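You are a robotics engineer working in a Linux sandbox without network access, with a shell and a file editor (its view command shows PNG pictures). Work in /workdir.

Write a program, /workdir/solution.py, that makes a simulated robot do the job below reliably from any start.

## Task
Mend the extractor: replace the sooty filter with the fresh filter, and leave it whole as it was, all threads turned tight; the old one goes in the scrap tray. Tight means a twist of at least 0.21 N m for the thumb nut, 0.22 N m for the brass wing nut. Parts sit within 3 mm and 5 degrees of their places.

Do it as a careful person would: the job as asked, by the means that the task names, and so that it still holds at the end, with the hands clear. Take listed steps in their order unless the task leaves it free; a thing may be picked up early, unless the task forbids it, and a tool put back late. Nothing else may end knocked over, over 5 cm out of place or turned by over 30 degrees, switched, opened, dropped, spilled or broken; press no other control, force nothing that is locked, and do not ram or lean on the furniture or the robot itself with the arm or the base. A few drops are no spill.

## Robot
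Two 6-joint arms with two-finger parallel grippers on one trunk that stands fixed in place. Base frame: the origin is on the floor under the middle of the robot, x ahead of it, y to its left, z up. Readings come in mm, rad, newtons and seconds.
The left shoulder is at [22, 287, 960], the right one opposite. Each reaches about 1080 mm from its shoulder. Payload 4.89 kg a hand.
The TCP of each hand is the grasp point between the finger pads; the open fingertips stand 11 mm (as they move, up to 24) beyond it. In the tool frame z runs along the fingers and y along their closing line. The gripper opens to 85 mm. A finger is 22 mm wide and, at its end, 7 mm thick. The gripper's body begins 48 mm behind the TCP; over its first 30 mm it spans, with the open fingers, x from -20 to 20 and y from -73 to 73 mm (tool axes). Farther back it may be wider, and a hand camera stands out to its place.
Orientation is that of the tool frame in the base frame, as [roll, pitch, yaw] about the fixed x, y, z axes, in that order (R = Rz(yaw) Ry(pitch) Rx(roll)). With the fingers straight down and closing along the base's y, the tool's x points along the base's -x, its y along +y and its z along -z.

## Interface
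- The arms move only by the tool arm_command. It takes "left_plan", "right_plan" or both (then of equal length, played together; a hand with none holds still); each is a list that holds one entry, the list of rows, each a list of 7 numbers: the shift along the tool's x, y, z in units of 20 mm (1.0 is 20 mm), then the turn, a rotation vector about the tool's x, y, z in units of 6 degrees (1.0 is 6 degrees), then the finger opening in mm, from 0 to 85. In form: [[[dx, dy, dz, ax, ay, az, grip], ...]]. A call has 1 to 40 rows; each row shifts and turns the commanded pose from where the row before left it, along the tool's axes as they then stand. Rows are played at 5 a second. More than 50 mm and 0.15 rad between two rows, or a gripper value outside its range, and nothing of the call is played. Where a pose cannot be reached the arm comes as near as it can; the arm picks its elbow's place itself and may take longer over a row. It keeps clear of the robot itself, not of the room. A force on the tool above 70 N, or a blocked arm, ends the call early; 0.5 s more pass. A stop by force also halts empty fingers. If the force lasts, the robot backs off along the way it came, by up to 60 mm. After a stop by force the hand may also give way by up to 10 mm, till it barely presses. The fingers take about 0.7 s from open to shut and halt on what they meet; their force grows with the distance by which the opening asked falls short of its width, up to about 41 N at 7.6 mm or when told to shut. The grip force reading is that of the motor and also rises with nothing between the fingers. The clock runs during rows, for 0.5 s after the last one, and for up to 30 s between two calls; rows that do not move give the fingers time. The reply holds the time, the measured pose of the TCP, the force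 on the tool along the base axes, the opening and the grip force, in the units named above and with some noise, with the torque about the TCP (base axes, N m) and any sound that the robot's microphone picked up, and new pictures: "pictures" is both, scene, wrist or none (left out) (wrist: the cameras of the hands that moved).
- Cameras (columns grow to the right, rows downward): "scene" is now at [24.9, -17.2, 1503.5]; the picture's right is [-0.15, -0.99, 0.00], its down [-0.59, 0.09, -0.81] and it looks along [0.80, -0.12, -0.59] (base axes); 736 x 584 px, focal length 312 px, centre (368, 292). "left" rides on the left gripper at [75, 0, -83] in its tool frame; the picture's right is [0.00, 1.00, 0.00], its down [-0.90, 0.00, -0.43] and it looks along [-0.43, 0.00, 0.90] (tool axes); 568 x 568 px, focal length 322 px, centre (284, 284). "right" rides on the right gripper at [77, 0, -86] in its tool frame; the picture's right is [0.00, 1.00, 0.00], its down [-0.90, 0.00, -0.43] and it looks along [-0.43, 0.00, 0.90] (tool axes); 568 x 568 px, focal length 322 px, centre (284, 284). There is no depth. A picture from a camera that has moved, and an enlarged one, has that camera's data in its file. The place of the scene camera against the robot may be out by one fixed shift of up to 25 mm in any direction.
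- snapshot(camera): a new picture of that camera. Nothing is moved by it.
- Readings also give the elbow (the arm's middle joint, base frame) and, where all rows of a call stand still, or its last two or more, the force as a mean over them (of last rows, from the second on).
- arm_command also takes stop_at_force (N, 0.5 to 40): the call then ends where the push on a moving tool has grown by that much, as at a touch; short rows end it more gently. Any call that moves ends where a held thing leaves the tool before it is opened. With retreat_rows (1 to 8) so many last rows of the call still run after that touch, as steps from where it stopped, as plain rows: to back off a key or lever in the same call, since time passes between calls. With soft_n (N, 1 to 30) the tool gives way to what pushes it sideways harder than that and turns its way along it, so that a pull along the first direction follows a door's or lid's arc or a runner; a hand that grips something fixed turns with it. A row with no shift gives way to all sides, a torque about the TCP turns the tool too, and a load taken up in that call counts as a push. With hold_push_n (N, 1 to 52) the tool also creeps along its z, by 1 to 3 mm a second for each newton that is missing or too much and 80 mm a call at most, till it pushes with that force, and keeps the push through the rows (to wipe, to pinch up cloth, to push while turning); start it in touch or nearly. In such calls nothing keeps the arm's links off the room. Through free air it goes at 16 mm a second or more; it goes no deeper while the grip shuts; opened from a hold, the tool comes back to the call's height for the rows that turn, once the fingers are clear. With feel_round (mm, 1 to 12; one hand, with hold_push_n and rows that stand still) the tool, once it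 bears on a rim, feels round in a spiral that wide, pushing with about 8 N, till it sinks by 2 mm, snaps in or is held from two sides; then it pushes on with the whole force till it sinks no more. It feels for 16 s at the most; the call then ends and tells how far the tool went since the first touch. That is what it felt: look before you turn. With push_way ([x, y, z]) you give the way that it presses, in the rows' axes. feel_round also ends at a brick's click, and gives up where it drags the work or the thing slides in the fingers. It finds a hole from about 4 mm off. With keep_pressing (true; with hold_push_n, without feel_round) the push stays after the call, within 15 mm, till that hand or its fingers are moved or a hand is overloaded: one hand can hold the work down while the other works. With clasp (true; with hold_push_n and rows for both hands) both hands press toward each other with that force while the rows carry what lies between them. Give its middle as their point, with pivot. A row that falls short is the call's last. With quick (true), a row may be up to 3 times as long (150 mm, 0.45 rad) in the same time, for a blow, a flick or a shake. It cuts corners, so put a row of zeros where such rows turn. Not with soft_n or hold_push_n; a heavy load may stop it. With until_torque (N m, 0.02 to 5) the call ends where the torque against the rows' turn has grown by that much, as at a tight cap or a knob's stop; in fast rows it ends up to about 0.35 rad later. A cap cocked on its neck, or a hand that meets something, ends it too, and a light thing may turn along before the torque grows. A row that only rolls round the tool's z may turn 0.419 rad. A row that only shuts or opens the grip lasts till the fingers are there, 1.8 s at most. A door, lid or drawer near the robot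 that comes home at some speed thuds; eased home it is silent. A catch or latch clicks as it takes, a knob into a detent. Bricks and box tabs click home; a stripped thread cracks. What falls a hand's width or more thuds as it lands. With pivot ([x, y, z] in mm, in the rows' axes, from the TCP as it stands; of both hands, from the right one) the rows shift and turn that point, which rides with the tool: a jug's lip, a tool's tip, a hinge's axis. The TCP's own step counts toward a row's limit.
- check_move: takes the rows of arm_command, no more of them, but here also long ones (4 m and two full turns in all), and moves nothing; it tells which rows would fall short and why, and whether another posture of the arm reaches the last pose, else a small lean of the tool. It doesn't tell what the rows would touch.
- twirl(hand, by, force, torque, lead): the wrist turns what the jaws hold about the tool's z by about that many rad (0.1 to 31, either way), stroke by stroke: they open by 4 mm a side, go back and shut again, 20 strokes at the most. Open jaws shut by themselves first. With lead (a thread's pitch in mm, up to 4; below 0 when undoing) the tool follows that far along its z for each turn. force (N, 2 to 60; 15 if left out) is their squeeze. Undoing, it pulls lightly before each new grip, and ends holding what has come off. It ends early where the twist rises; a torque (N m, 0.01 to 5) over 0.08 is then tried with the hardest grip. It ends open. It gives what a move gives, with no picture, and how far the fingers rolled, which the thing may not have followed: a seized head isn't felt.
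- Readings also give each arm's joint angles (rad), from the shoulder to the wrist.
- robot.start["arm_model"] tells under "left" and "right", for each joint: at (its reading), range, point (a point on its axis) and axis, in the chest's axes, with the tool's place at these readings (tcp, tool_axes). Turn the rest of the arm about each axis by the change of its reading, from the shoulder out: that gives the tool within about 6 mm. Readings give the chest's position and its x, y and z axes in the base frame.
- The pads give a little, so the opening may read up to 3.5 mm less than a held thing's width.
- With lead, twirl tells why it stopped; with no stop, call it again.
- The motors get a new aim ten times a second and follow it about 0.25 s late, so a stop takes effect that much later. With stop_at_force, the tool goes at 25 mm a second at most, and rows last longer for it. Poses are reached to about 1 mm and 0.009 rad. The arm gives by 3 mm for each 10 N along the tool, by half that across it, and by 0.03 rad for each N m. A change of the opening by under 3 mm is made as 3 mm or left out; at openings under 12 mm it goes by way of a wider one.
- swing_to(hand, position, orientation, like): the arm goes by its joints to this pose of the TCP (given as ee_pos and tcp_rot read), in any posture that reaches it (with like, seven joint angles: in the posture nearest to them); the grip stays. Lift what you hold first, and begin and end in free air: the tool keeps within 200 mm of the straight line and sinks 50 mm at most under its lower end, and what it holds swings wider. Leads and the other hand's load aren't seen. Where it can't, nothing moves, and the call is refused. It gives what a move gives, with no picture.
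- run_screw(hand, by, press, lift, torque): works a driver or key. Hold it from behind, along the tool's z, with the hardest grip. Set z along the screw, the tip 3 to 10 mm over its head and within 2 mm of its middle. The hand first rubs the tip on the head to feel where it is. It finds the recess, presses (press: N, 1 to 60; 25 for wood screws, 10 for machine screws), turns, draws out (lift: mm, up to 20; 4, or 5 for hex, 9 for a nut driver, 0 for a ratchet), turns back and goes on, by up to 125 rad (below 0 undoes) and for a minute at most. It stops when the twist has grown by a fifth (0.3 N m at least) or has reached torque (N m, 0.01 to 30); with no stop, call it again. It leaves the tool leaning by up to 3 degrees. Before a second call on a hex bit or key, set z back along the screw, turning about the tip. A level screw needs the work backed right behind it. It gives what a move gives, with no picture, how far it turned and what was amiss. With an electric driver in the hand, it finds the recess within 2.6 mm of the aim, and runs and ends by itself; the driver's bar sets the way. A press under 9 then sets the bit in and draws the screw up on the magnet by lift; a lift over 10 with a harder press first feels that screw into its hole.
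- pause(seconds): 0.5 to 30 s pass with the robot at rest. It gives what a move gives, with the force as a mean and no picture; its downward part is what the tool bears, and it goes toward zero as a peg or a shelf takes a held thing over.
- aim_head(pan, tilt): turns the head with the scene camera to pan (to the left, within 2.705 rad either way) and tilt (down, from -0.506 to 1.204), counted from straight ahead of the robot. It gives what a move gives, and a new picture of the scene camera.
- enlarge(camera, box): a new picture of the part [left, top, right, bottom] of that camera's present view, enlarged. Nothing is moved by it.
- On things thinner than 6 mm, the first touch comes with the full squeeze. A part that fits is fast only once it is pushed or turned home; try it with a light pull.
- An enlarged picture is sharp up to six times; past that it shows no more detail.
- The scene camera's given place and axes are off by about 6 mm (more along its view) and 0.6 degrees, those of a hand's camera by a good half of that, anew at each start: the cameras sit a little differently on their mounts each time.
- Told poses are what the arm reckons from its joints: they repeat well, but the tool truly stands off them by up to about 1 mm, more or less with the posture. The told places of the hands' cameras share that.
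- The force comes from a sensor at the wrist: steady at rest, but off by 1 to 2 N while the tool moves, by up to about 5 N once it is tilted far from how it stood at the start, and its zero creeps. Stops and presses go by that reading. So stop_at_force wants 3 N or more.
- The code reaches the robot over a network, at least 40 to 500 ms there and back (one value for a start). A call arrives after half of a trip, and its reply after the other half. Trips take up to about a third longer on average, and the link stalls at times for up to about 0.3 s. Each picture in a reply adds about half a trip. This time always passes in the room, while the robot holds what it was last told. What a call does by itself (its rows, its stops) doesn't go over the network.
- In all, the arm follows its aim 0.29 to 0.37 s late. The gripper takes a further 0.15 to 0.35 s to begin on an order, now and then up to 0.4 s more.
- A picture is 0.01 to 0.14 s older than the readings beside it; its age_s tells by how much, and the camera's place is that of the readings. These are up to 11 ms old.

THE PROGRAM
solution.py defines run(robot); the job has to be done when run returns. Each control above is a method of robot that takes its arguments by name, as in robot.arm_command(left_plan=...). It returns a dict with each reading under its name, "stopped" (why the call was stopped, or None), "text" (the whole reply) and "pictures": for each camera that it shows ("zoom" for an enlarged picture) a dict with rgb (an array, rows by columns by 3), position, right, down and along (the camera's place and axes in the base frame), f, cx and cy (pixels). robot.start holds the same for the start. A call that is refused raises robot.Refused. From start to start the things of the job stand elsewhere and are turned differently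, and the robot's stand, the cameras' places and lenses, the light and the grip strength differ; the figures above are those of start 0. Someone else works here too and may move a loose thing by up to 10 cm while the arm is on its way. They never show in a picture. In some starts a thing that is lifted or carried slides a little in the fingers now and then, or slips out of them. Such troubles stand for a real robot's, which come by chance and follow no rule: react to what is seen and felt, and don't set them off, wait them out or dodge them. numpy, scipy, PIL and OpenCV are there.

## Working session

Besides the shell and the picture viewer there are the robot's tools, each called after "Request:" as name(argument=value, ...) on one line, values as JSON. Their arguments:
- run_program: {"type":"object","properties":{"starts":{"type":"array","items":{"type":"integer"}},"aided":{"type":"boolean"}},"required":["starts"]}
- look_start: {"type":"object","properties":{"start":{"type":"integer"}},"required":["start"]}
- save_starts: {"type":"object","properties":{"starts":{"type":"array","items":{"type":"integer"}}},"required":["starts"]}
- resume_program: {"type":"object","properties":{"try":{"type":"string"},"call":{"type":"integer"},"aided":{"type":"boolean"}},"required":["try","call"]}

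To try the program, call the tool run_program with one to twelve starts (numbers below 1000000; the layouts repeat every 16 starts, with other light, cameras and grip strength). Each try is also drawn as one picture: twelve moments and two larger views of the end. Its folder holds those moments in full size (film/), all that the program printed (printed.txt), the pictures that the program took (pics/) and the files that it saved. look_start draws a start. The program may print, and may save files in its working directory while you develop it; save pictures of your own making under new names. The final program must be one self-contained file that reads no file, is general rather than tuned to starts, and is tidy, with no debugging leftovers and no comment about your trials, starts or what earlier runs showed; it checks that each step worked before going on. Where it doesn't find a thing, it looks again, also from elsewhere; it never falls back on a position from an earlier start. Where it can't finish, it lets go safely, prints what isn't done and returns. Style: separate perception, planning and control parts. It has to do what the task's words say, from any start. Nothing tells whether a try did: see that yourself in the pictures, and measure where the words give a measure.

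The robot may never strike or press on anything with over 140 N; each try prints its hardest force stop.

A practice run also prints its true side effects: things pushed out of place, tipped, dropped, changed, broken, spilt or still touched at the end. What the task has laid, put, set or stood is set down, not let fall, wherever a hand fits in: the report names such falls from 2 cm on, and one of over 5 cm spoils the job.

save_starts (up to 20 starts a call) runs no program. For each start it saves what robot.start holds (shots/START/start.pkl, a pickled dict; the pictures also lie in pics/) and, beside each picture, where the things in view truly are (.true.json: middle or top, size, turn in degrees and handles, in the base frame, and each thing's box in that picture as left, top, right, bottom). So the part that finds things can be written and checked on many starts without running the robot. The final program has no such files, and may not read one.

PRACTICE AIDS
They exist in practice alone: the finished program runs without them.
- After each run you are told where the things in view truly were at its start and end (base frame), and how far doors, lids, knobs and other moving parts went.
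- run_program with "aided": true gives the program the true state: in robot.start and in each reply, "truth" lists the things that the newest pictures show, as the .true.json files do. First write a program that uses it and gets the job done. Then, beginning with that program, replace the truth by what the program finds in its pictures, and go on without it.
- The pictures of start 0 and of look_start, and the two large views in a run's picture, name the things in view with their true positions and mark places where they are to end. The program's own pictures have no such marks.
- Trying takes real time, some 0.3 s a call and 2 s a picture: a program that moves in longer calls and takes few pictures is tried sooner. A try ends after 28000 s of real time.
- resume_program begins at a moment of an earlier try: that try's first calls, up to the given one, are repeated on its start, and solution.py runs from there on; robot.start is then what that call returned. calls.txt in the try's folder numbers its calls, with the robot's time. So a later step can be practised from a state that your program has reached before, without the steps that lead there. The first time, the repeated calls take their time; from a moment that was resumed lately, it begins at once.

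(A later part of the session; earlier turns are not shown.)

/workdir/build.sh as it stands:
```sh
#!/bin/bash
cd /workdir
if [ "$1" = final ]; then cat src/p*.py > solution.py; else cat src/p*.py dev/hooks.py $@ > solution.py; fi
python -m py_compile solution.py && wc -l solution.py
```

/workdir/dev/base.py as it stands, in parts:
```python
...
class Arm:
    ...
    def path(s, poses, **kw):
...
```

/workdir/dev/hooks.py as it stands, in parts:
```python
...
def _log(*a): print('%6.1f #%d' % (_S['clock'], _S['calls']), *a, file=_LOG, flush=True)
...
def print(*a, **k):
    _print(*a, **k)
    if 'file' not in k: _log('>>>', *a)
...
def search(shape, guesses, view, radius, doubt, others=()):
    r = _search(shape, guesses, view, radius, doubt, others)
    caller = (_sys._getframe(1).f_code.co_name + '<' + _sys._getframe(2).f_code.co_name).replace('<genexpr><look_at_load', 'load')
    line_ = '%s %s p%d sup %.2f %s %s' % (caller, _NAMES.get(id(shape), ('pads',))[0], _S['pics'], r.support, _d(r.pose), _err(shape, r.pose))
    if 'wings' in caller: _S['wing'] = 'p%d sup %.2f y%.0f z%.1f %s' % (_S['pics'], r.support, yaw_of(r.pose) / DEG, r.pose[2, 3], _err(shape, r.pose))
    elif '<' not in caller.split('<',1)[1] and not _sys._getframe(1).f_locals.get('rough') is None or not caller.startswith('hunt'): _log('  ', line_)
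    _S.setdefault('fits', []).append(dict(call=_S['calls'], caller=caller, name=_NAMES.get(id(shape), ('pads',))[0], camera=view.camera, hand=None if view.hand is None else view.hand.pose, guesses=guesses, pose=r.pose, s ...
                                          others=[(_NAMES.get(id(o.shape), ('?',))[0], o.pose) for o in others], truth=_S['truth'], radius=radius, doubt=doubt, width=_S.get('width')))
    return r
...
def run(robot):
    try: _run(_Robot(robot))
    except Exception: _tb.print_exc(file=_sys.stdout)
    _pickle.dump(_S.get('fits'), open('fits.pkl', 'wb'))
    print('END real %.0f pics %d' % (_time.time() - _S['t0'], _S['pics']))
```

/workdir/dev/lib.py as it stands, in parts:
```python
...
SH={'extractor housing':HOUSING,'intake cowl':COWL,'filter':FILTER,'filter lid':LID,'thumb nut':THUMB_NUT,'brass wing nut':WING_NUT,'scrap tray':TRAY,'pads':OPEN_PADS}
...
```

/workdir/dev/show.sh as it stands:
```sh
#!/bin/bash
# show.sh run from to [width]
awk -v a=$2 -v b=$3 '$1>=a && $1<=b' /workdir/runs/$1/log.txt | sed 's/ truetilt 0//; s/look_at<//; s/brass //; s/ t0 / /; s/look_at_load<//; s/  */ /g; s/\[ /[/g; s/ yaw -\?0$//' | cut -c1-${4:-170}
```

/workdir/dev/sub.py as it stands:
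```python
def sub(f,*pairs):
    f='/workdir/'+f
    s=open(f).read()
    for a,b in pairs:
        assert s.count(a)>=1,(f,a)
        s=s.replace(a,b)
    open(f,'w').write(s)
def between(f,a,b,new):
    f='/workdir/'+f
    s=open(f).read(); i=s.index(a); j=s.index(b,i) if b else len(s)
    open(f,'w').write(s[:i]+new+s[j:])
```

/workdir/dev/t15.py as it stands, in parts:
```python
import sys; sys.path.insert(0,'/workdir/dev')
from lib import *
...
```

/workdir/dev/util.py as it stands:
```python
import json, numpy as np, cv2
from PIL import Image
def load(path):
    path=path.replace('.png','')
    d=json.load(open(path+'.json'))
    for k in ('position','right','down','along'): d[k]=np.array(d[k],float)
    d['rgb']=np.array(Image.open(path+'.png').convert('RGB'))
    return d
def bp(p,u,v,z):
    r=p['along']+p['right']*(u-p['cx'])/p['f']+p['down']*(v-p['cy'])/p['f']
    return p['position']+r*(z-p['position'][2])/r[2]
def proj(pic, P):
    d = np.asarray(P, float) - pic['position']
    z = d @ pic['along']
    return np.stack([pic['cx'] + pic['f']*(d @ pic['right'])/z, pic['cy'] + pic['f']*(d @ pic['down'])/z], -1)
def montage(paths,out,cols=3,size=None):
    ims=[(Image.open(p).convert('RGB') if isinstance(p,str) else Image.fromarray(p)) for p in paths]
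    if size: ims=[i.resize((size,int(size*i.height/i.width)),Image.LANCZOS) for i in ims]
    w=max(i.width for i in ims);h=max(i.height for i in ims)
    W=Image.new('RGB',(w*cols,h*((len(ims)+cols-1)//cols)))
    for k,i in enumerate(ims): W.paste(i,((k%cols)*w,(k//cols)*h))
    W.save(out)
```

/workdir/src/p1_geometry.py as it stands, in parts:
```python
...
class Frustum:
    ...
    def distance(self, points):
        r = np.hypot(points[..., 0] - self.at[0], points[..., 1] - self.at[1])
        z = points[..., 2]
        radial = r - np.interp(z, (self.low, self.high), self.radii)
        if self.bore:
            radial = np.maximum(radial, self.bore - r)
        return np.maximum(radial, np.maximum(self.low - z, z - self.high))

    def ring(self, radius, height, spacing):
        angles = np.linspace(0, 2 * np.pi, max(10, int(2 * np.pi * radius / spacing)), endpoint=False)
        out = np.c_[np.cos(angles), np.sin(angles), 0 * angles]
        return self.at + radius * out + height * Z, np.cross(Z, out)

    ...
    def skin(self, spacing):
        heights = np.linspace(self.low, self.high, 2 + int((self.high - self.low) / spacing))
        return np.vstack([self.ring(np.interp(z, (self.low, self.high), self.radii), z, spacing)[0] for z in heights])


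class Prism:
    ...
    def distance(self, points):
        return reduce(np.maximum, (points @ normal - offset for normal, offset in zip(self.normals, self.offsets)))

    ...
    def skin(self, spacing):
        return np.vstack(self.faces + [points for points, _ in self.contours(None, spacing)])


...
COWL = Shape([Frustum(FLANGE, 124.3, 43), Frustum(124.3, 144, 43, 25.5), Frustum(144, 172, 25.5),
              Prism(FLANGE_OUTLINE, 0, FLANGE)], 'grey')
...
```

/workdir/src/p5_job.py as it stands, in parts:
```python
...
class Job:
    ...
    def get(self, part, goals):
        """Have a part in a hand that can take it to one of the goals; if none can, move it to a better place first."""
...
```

```bash
cd /workdir; cat > /tmp/e.py <<'EOF'
import sys; sys.path.insert(0,'/workdir/dev')
from sub import *
sub('dev/hooks.py',
("""    elif '<' not in caller.split('<',1)[1] and not _sys._getframe(1).f_locals.get('rough') is None or not caller.startswith('hunt'): _log('  ', line_)
""","""    elif not caller.startswith('hunt') or 'rough' in _sys._getframe(1).f_locals: _log('  ', line_)
"""),
("""    except Exception: _tb.print_exc(file=_sys.stdout)""","""    except Exception as e: _tb.print_exc(file=_LOG); print('CRASH', repr(e), _tb.extract_tb(e.__traceback__)[-1][1:3])"""))
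EOF
python /tmp/e.py; ./build.sh; python --version; for s in 11 19 4 23 46; do grep -c stroke runs/036_start$s/log.txt; done; dev/show.sh 036_start23 0 600 150 | awk 'NR%4==0' | tail -22
```

```text
1737 solution.py
Python 3.13.15
39
39
39
42
37
 13.9 #8 hunt<measure_extractor intake cowl p5 sup 0.74 [765.9 102.9 902. ] y-45 ERR [-3.1 -1.1 2. ]
 27.3 #13 hunt<measure_extractor intake cowl p8 sup 0.72 [768.3 103. 900.6] y-44 ERR [-0.7 -1. 0.6] yaw 1
 36.5 #19 === park right wing nut real 77
 58.0 #24 window right start 54 W 56 [827.2 30.6 1002.8] h83 l-63
 99.2 #40 stroke h0.5 a56 w16.0 F [-2.1 2.4 3.4] tw -0.08 piv [827.7 43.5] st 0 p19 sup 0.67 y88 z978.7 ERR [1.4 -1. -1.8] yaw -2
 144.2 #56 stroke h1.2 a56 w35.5 F [-1.1 -0.2 0.8] tw -0.01 piv [827.6 43.4] st 0 p23 sup 0.77 y-50 z980.6 ERR [1.8 -1.9 -0.9]
 188.6 #72 stroke h1.8 a56 w35.5 F [-2.8 -0.8 0.1] tw 0.03 piv [827.4 43.2] st 1 p27 sup 0.56 y124 z980.8 ERR [1. -1.3 -0.7] yaw -6
 220.1 #84 stroke h2.5 a42 w15.6 RES F [-0.6 0.5 0.4] tw 0.12 piv [827.4 43.1] st 0 p30 sup 0.65 y-49 z981.0 ERR [1.4 -0.8 -1.5] yaw 1
 260.0 #100 stroke h3.0 a56 w16.0 F [1.3 0.7 2.4] tw 0.01 piv [827.5 43.2] st 0 p34 sup 0.55 y-86 z981.4 ERR [1.3 -1.2 -1.1] yaw 5
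 304.4 #116 stroke h3.7 a56 w35.5 F [-0.1 0.5 0.9] tw 0.01 piv [827.4 43.2] st 0 p38 sup 0.80 y-50 z983.0 ERR [1.3 -1.5 -0.5]
 349.0 #132 stroke h4.5 a56 w16.0 F [-0.7 -2.4 3.4] tw 0.05 piv [827.5 43.2] st 0 p42 sup 0.79 y-175 z983.4 ERR [1.4 -1.4 -1.1]
 392.2 #148 stroke h5.5 a56 w16.0 RES F [-0.3 -0.1 0.3] tw 0.16 piv [827.4 43.3] st 0 p46 sup 0.81 y-90 z984.3 ERR [1.4 -1.6 -1.2]
 435.9 #164 stroke h6.2 a56 w35.5 F [-1.3 0.1 1.1] tw -0.05 piv [827.4 43.3] st 0 p50 sup 0.64 y-51 z984.9 ERR [1. -1.8 -1.6] yaw -1
 480.1 #180 stroke h7.0 a56 w16.0 F [0.7 -3.9 3.1] tw 0.09 piv [827.7 43.1] st 0 p54 sup 0.79 y-175 z985.7 ERR [1.4 -0.9 -1.8]
 516.0 #194 stroke h7.5 a56 w16.0 F [-0.8 -0.1 1.6] tw -0.05 piv [827.5 42.9] st 0 p57 sup 0.79 y6 z986.2 ERR [1.8 -0.8 -1.3]
```

Request:
run_program(starts=[1,11,19,4], aided=true)

```text
start 1: the program ran to its end; ended at 1702 s after 747 calls; force stops 0; side effects: none; picture: runs/037_start1/film.png
truly, at the start (base frame, mm): fresh filter middle [642.0, -129.0, 942.0], turned -119.0 degrees; intake cowl middle [698.0, 33.0, 1062.0], turned -45.0 degrees; brass wing nut middle [639.0, 92.0, 990.0], turned -45.0 degrees; brass wing nut middle [757.0, -26.0, 990.0], turned -45.0 degrees; fume scrap top [546.0, 185.0, 904.0], turned -45.0 degrees; scrap tray middle [546.0, 185.0, 915.0], turned -45.0 degrees; extractor housing middle [698.0, 33.0, 995.0], turned -45.0 degrees
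truly, at the end (base frame, mm): fresh filter middle [697.0, 33.0, 1018.0], turned -104.0 degrees; intake cowl middle [698.0, 33.0, 1062.0], turned -45.0 degrees; brass wing nut middle [639.0, 92.0, 990.0], turned -9.0 degrees; brass wing nut middle [756.0, -26.0, 990.0], turned -41.0 degrees; sooty filter middle [545.0, 185.0, 946.0], turned -47.0 degrees; fume scrap top [546.0, 185.0, 904.0], turned -45.0 degrees
truly, parts that move: left workbench drawer slides from 0 (shut) to 415 (open) mm: 0 at the start, 0 to 0 on the way, 0 at the end
Trying again: the right wing nut slipped out of the fingers.
The thumb nut is tight: it bore 0.40 N m.
Trying again: the cowl did not stay where it was put.
The left wing nut is tight: it bore 0.43 N m.
The right wing nut is tight: it bore 0.41 N m.
The filter is replaced and the extractor is closed.
END real 997 pics 168

start 11: the program ran to its end; ended at 2183 s after 878 calls; force stops 0; side effects: none; picture: runs/037_start11/film.png
truly, at the start (base frame, mm): fresh filter middle [838.0, -161.0, 942.0], turned -118.0 degrees; intake cowl middle [769.0, 33.0, 1062.0], turned -45.0 degrees; brass wing nut middle [710.0, 92.0, 990.0], turned -45.0 degrees; brass wing nut middle [827.0, -25.0, 990.0], turned -45.0 degrees; fume scrap top [617.0, 185.0, 904.0], turned -45.0 degrees; scrap tray middle [617.0, 185.0, 915.0], turned -45.0 degrees
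truly, at the end (base frame, mm): intake cowl middle [768.0, 32.0, 1062.0], turned -46.0 degrees; brass wing nut middle [711.0, 91.0, 990.0], turned -35.0 degrees; brass wing nut middle [826.0, -29.0, 990.0], turned 90.0 degrees; sooty filter middle [616.0, 185.0, 946.0], turned -47.0 degrees; fume scrap top [617.0, 185.0, 904.0], turned -45.0 degrees
truly, parts that move: left workbench drawer slides from 0 (shut) to 415 (open) mm: 0 at the start, 0 to 0 on the way, 0 at the end
The thumb nut is tight: it bore 0.42 N m.
The left wing nut is tight: it bore 0.40 N m.
The right wing nut is tight: it bore 0.38 N m.
The filter is replaced and the extractor is closed.
END real 1276 pics 194

start 19: the program ran to its end; ended at 2488 s after 1061 calls; force stops 0; side effects: none; picture: runs/037_start19/film.png
truly, at the start (base frame, mm): fresh filter middle [813.0, -158.0, 942.0], turned -70.0 degrees; intake cowl middle [769.0, 33.0, 1062.0], turned -45.0 degrees; brass wing nut middle [710.0, 92.0, 990.0], turned -45.0 degrees; brass wing nut middle [827.0, -25.0, 990.0], turned -45.0 degrees; fume scrap top [617.0, 185.0, 904.0], turned -45.0 degrees
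truly, at the end (base frame, mm): intake cowl middle [767.0, 32.0, 1062.0], turned -46.0 degrees; brass wing nut middle [710.0, 91.0, 990.0], turned -37.0 degrees; brass wing nut middle [826.0, -28.0, 990.0], turned 98.0 degrees; sooty filter middle [616.0, 186.0, 946.0], turned -47.0 degrees; fume scrap top [617.0, 185.0, 904.0], turned -45.0 degrees
truly, parts that move: left workbench drawer slides from 0 (shut) to 415 (open) mm: 0 at the start, 0 to 0 on the way, 0 at the end
The thumb nut is tight: it bore 0.40 N m.
The left wing nut is tight: it bore 0.44 N m.
The right wing nut is tight: it bore 0.37 N m.
The filter is replaced and the extractor is closed.
END real 1459 pics 212

start 4: the program ran to its end; ended at 2093 s after 884 calls; force stops 0; side effects: none; picture: runs/037_start4/film.png
truly, at the start (base frame, mm): fresh filter middle [680.0, -147.0, 942.0], turned 133.0 degrees; intake cowl middle [769.0, 33.0, 1062.0], turned -45.0 degrees; brass wing nut middle [710.0, 92.0, 990.0], turned -45.0 degrees; brass wing nut middle [827.0, -26.0, 990.0], turned -45.0 degrees; fume scrap top [617.0, 185.0, 904.0], turned -45.0 degrees
truly, at the end (base frame, mm): fresh filter middle [767.0, 31.0, 1018.0], turned 147.0 degrees; intake cowl middle [767.0, 31.0, 1062.0], turned -46.0 degrees; brass wing nut middle [710.0, 91.0, 990.0], turned -50.0 degrees; brass wing nut middle [826.0, -28.0, 990.0], turned 101.0 degrees; sooty filter middle [616.0, 185.0, 946.0], turned -48.0 degrees; fume scrap top [617.0, 185.0, 904.0], turned -45.0 degrees
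truly, parts that move: left workbench drawer slides from 0 (shut) to 415 (open) mm: 0 at the start, 0 to 0 on the way, 0 at the end
The thumb nut is tight: it bore 0.42 N m.
The left wing nut is tight: it bore 0.39 N m.
The right wing nut is tight: it bore 0.38 N m.
The filter is replaced and the extractor is closed.
END real 1239 pics 194
```

```bash
cd /workdir; cp solution.py dev/good_037.py; grep -n ">>>\|===" runs/037_start1/log.txt | cut -c1-90 | head -14; t=$(grep "did not stay" runs/037_start1/log.txt | awk '{print int($1)}'); dev/show.sh 037_start1 $((t-62)) $((t+50)) 150
```

```text
12:  34.4 #19 === park right wing nut real 43
47: 293.6 #135 >>> Trying again: the right wing nut slipped out of the fingers.
49: 297.6 #139 === park left wing nut real 197
80: 512.3 #231 === park cowl real 323
89: 549.9 #247 === park thumb nut real 342
112: 711.5 #298 === park lid real 413
122: 761.1 #315 === scrap sooty filter real 441
133: 803.0 #333 === fit fresh filter real 459
145: 841.8 #353 === fit lid real 479
156: 884.0 #372 === fit thumb nut real 497
167: 923.7 #391 === tighten thumb nut real 513
186:1095.8 #463 >>> The thumb nut is tight: it bore 0.40 N m.
187:1095.8 #463 === fit cowl real 603
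204:1151.8 #486 >>> Trying again: the cowl did not stay where it was put.
1091.0 #460 nips 0:1 4:4 8:1 12:4 16:2 20:3 24:-3 28:4 32:4 36:3 40:4 44:5 48:7 52:7 56:10 60:13 64:16 68:16 72:23 76:26 80:20 84:20 88:32 92:38 96:38
1091.0 #460 stroke h0.0 a100 w29.3 F [-2.4 0.4 -0.2] tw 0.44 piv [698.6 33.2] st -1 
1095.8 #463 >>> The thumb nut is tight: it bore 0.40 N m.
1095.8 #463 === fit cowl real 603
1099.8 #464 travel left [396.3 44.6 1115.7] h150 l22 off 1.1
1099.8 #465 confirm intake cowl p103 sup 0.84 [416.9 32.9 900.6] y-45 ERR [-0.1 -0.1 0.6]
1104.4 #468 approach intake cowl p104 sup 0.87 [416.9 32.7 900.6] y-45 ERR [-0.1 -0.3 0.6]
1117.0 #472 travel left [694.1 35.5 1289.5] h150 l22 off 0.5
1117.0 #473 load intake cowl p105 sup 0.84 [700.9 31.2 1122. ] y-45 t1 ERR [-0. -0.2 1. ] yaw 1 truetilt 1
1117.0 #473 load intake cowl p105 sup 0.84 [700.9 31.2 1122. ] y-45 t1 ERR [-0. -0.2 1. ] yaw 1 truetilt 1
1120.7 #474 travel left [693.3 36. 1288.8] h150 l21 off 0.6
1120.7 #475 load intake cowl p106 sup 0.86 [698.7 33.5 1120.7] y-45 ERR [0.6 0.3 0.7]
1120.7 #475 load intake cowl p106 sup 0.86 [698.7 33.5 1120.8] y-45 ERR [0.5 0.4 0.8]
1129.5 #478 load intake cowl p107 sup 0.87 [697.1 31.9 1007.1] y-45 ERR [0.3 0.3 1.1] yaw 1
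1129.5 #478 load intake cowl p107 sup 0.87 [697.1 31.9 1007.3] y-45 ERR [0.3 0.3 1.3] yaw 1
1129.5 #479 put_on extractor housing p108 sup 0.97 [694.8 35.9 900.5] y-45 ERR [-3.2 2.9 1. ]
1136.6 #482 lower -> 18.0 lat [-0.2 -0.2] w 51.9
1148.0 #483 !! stopped stopped in row 2 (left hand): it sank and bears again, or is held from two sides; the commanded pose is now the measured one
1148.0 #483 FEEL moved [3.9 -3. -18. ] w 51.9
1151.8 #486 release intake cowl p109 sup 0.86 [697.8 33.1 976.9] y-45 ERR [-0.2 0.1 0.9]
1151.8 #486 >>> Trying again: the cowl did not stay where it was put.
1155.8 #489 locate intake cowl p110 sup 0.85 [697.7 33.2 977. ] y-45 ERR [-0.3 0.2 1. ]
1155.8 #489 === fit left wing nut real 643
1165.0 #490 travel left [563.7 -32.2 978.5] h153 l8 off 1.2
1165.0 #491 confirm wing nut p111 sup 0.83 [572.9 -36.9 900.3] y-15 ERR [0.9 0.1 0.8]
1169.4 #494 approach wing nut p112 sup 0.87 [573.1 -36.9 900.3] y-15 ERR [1.1 0.1 0.8]
1181.1 #498 travel left [632.9 94.5 1037.7] h183 l8 off 0.6
1181.1 #499 load wing nut p113 sup 0.82 [636. 95.1 1007.4] y16 ERR [1. 0.1 -0.1] yaw 0 truetilt 1
1181.1 #499 load wing nut p113 sup 0.81 [636. 95.1 1007.5] y16 t1 ERR [1. 0.1 -0. ] yaw 0 truetilt 1
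1183.3 #501 put_on extractor housing p114 sup 0.93 [698.2 32.6 900. ] y-45 ERR [0.2 -0.4 0.5]
1188.2 #504 lower -> 13.4 lat [-0.3 0.1] w 16.5
1195.2 #505 !! stopped stopped in row 2 (left hand): it sank and bears again, or is held from two sides; the commanded pose is now the measured one
1195.2 #505 FEEL moved [0.8 0.5 -6.8] w 15.6
1198.8 #508 release wing nut p115 sup 0.69 [640. 91.4 987.7] y24 ERR [1. -0.6 0.2] yaw 1
1198.8 #508 === tighten left wing nut real 671
```

```bash
cd /workdir; cat dev/pm.py; cat dev/lib.py; python dev/pm.py 037_start1 107,108 2 560
```

```text
import sys,glob; sys.path.insert(0,'/workdir/dev')
from util import montage
fs=sorted(glob.glob(f'/workdir/runs/{sys.argv[1]}/pics/*.png'),key=lambda f:int(f.split('/')[-1].split('_')[0]))
fs=[f for f in fs if not f.split('/')[-1].startswith('000_')]
sel=[fs[int(k)-1] for k in sys.argv[2].split(',')]
print(len(fs),[f.split('/')[-1] for f in sel])
montage(sel,'/tmp/m.png',cols=int(sys.argv[3]) if len(sys.argv)>3 else 3,size=int(sys.argv[4]) if len(sys.argv)>4 else 400)
import sys, json, glob, os
sys.path.insert(0,'/workdir/dev')
for _f in sorted(glob.glob('/workdir/src/p*.py')): exec(compile(open(_f).read(),_f,'exec'))
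from util import load, montage
np.set_printoptions(precision=2,suppress=True,linewidth=200)
def draw(view, bodies, others=(), img=None, col=(0,255,0), k=1):
    img=cv2.resize(view.rgb,None,fx=k,fy=k,interpolation=cv2.INTER_CUBIC) if img is None else img
    for b in bodies:
        P,_=outline(b,view,others)
        for u,v in view.project(apply(b.pose,P))[0]*k: cv2.circle(img,(int((u-.5)*16),int((v-.5)*16)),14,col,-1,cv2.LINE_AA,4)
    return img
def desc(T): return '%s yaw %.1f tilt %.1f'%(T[:3,3].round(2),yaw_of(T)/DEG,tilt_of(T)/DEG)
import pickle
SH={'extractor housing':HOUSING,'intake cowl':COWL,'filter':FILTER,'filter lid':LID,'thumb nut':THUMB_NUT,'brass wing nut':WING_NUT,'scrap tray':TRAY,'pads':OPEN_PADS}
def fits(run):
    F=pickle.load(open(f'/workdir/runs/{run}/fits.pkl','rb'))
    pics=sorted(glob.glob(f'/workdir/runs/{run}/pics/*.json'))
    return F
def picture_of(run,f):
    """the saved picture whose told camera matches"""
    best=None
    for j in sorted(glob.glob(f'/workdir/runs/{run}/pics/*.json')):
        if 'true' in j: continue
        n=int(os.path.basename(j).split('_')[0])
        if n<=f['call']+f.get('skip',0): best=j
    return best[:-5]
168 ['533_zoom.png', '534_zoom.png']
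```

View /tmp/m.png

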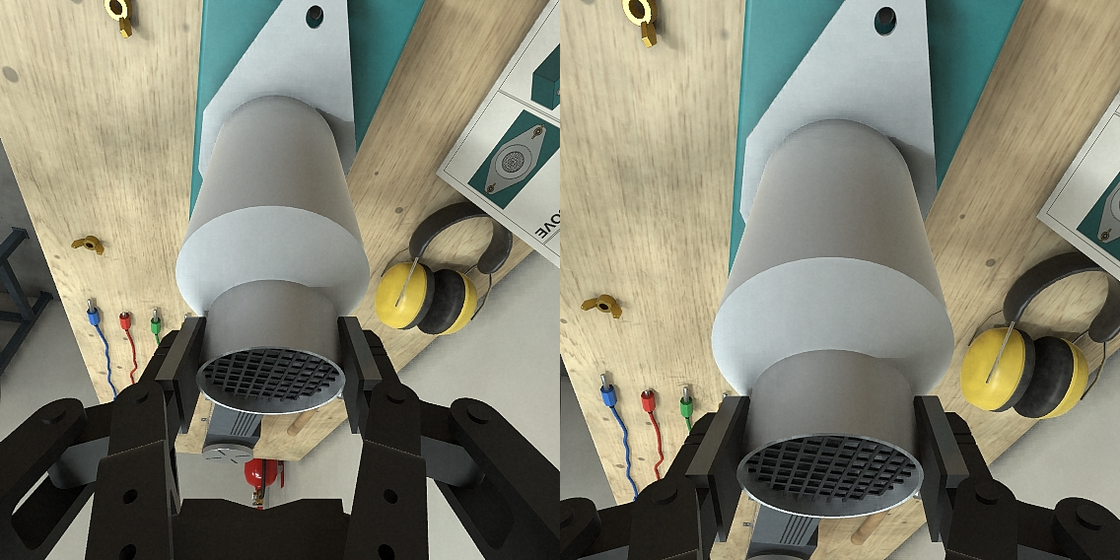

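```bash
cd /workdir; dev/show.sh 037_start1 270 300 150; echo; grep -l "slipped out" runs/03[0-5]*/log.txt; for r in 035_start4; do for t in $(grep "slipped out" runs/$r/log.txt | awk '{print int($1)}'); do dev/show.sh $r $((t-14)) $((t+6)) 150; echo; done; done; ls shots/0 shots/0/pics; cat dev/util.py
```

```text
 272.7 #128 stroke h7.1 a88 w36.1 F [3.3 -1. 0.2] tw 0.05 piv [757. -25.6] st 0 p41 sup 0.83 y-174 z988.2 ERR [0.3 0.3 0.7]
 281.7 #132 stroke h7.3 a88 w16.7 F [-0. 0. 0.4] tw -0.01 piv [757. -25.6] st 0 p42 sup 0.85 y86 z988.5 ERR [0.2 0.3 1. ]
 288.1 #134 pull True
 293.6 #135 !! heard: thud
 293.6 #135 !! stopped stopped in row 24 (right hand): the held thing left the tool; the commanded pose is now the measured one
 293.6 #135 >>> Trying again: the right wing nut slipped out of the fingers.
 297.6 #139 hunt<locate wing nut p44 sup 0.79 [716.6 -263.9 900.2] y-143 ERR [2.6 0.1 0.7]
 297.6 #139 === park left wing nut real 197

runs/034_start1/log.txt
runs/035_start4/log.txt
 376.2 #202 stroke h7.5 a58 w15.6 F [-7.2 -2. 0.8] tw 0.04 piv [823.3 -30.4] st 0 p61 sup 0.80 y13 z986.4 ERR [0.1 -0.4 -1.1]
 382.6 #204 pull True
 385.3 #205 !! heard: thud
 385.3 #205 !! stopped stopped in row 10 (right hand): the held thing left the tool; the commanded pose is now the measured one
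 385.3 #205 >>> Trying again: the right wing nut slipped out of the fingers.
 389.1 #209 hunt<locate wing nut p63 sup 0.82 [837.9 -200.1 900.2] y73 ERR [-0.1 -1.1 0.7]
 389.1 #209 === park left wing nut real 267

1241.5 #548 travel right [625.5 -18.5 978.7] h208 l15 off 0.4
1241.5 #549 confirm wing nut p127 sup 0.83 [642.4 -8.3 901. ] y16 ERR [0.4 0.7 1.5]
1245.8 #552 approach wing nut p128 sup 0.84 [642.5 -8.4 901. ] y16 ERR [0.5 0.6 1.5]
1251.6 #555 !! stopped stopped in row 9 (right hand): the held thing left the tool; the commanded pose is now the measured one
1251.6 #555 >>> Trying again: the left wing nut slipped out of the fingers.
1255.7 #559 hunt<locate wing nut p130 sup 0.27 [649.5 -33.1 900.5] y84 ERR [1.5 5.9 3. ] yaw -90 truetilt 90
1255.7 #560 hunt<locate wing nut p131 sup 0.27 [651.4 -32.8 898.7] y96 ERR [3.4 6.2 1.2] yaw -78 truetilt 90

shots/0:
pics
start.pkl

shots/0/pics:
000_left.json
000_left.png
000_left.true.json
000_right.json
000_right.png
000_right.true.json
000_scene.json
000_scene.png
000_scene.true.json
import json, numpy as np, cv2
from PIL import Image
def load(path):
    path=path.replace('.png','')
    d=json.load(open(path+'.json'))
    for k in ('position','right','down','along'): d[k]=np.array(d[k],float)
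    d['rgb']=np.array(Image.open(path+'.png').convert('RGB'))
    return d
def bp(p,u,v,z):
    r=p['along']+p['right']*(u-p['cx'])/p['f']+p['down']*(v-p['cy'])/p['f']
    return p['position']+r*(z-p['position'][2])/r[2]
def proj(pic, P):
    d = np.asarray(P, float) - pic['position']
    z = d @ pic['along']
    return np.stack([pic['cx'] + pic['f']*(d @ pic['right'])/z, pic['cy'] + pic['f']*(d @ pic['down'])/z], -1)
def montage(paths,out,cols=3,size=None):
    ims=[(Image.open(p).convert('RGB') if isinstance(p,str) else Image.fromarray(p)) for p in paths]
    if size: ims=[i.resize((size,int(size*i.height/i.width)),Image.LANCZOS) for i in ims]
    w=max(i.width for i in ims);h=max(i.height for i in ims)
    W=Image.new('RGB',(w*cols,h*((len(ims)+cols-1)//cols)))
    for k,i in enumerate(ims): W.paste(i,((k%cols)*w,(k//cols)*h))
    W.save(out)
```

```bash
cd /workdir; grep "scrap tray" runs/037_start1/log.txt runs/037_start4/log.txt| cut -c1-170; cat > /tmp/r.py <<'EOF'
import sys; sys.path.insert(0,'/workdir/dev')
from lib import *
from scipy.spatial import ConvexHull
for name,sh in SH.items():
    if name in('pads','scrap tray','extractor housing'): continue
    lo,hi=sh.skin.min(0),sh.skin.max(0)
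    P=np.random.default_rng(0).uniform(lo,hi,(200000,3)); d=sh.distance(P)
    com=P[(d<0)&((d>-2.5) if sh is COWL else True)].mean(0)
    pts=np.vstack([s.skin(1.5) if not isinstance(s,Frustum) else np.vstack([s.ring(r,z,r/6)[0] for r,z in zip(s.radii,(s.low,s.high))]) for s in sh.solids])
    pts=pts[ConvexHull(pts).vertices]
    # descend from random attitudes
    rng=np.random.default_rng(1); res={}
    for _ in range(400):
        u=rng.normal(size=3); u/=np.linalg.norm(u)
        for st in (0.1,0.03,0.01,0.003):
            for it in range(60):
                c=u+st*rng.normal(size=(30,3)); c/=np.linalg.norm(c,axis=1)[:,None]
                h=-((pts-com)@c.T).min(0); k=h.argmin()
                if h[k]<-((pts-com)@u).min(): u=c[k]
        t=round(np.degrees(np.arccos(u[2]))/3)*3; az=0 if sh.is_round or t in(0,180) else round(np.degrees(np.arctan2(abs(u[1]),abs(u[0])))/4)*4
        res[(t,az)]=res.get((t,az),0)+1
    print(name,com,sorted(res.items(),key=lambda x:-x[1])[:7])
EOF
OMP_NUM_THREADS=1 python /tmp/r.py
```

```text
runs/037_start1/log.txt:  34.4 #17    hunt<survey scrap tray p11 sup 0.84 [539.9 184.1 903.6] y-45 t0 no truth
runs/037_start1/log.txt: 791.4 #327    look_at<confirm scrap tray p83 sup 0.93 [546.  185.  901.4] y-45 t0 ERR [0.  0.  1.4] yaw -0 truetilt 0
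runs/037_start4/log.txt:  37.3 #17    hunt<survey scrap tray p11 sup 0.81 [617.9 186.4 900.7] y-45 t0 no truth
runs/037_start4/log.txt: 978.4 #384    look_at<confirm scrap tray p97 sup 0.93 [616.4 184.2 899. ] y-45 t0 ERR [-0.6 -0.8 -1. ] yaw -0 truetilt 0
intake cowl [-0.33  0.03 65.11] [((96, 88), 256), ((96, 60), 84), ((0, 0), 56), ((180, 0), 4)]
filter [ 0.02 -0.07 42.6 ] [((90, 0), 331), ((180, 0), 40), ((0, 0), 29)]
filter lid [ 0.03 -0.07  5.09] [((180, 0), 244), ((0, 0), 156)]
thumb nut [ 0.05 -0.03 10.57] [((90, 0), 156), ((0, 0), 122), ((180, 0), 122)]
brass wing nut [ 0.01 -0.03  8.07] [((120, 88), 102), ((0, 0), 88), ((90, 88), 53), ((90, 76), 52), ((90, 84), 51), ((90, 72), 45), ((180, 0), 8)]
```

```bash
cd /workdir; ls dev; grep -l "state_" dev/*.py; cat dev/resume.py 2>/dev/null; python - <<'EOF'
import json
d=json.load(open('/workdir/shots/0/pics/000_scene.true.json'))
t=d['things'] if isinstance(d,dict) else d
print([o for o in t if 'tray' in o['name'] or 'scrap' in o['name']])
EOF
python dev/pm.py 037_start1 83,85 2 500
```

```text
base.py
col.py
e1.py
e10.py
e11.py
e12.py
e13.py
e14.py
e15.py
e16.py
e17.py
e2.py
e3.py
e4.py
e5.py
e6.py
e7.py
e8.py
e9.py
feas.py
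good_037.py
hm.py
hooks.py
kin.py
lib.py
mock.py
only_survey.py
pm.py
show.sh
sub.py
t1.py
t10.py
t11.py
t12.py
t13.py
t14.py
t15.py
t2.py
t3.py
t4.py
t5.py
t6.py
t7.py
t8.py
t9.py
top.py
util.py
dev/good_037.py
dev/hooks.py
[{'name': 'fume scrap', 'top': [546.0, 114.0, 904.0], 'size': [109.0, 129.0], 'yaw': -45.0}, {'name': 'scrap tray', 'centre': [546.0, 114.0, 915.0], 'size': [115.0, 135.0, 30.0], 'yaw': -45.0, 'tilt': 0, 'foot_top_z': [900.0, 930.0], 'box': [240, 330, 314, 391]}]
168 ['375_zoom.png', '383_zoom.png']
```

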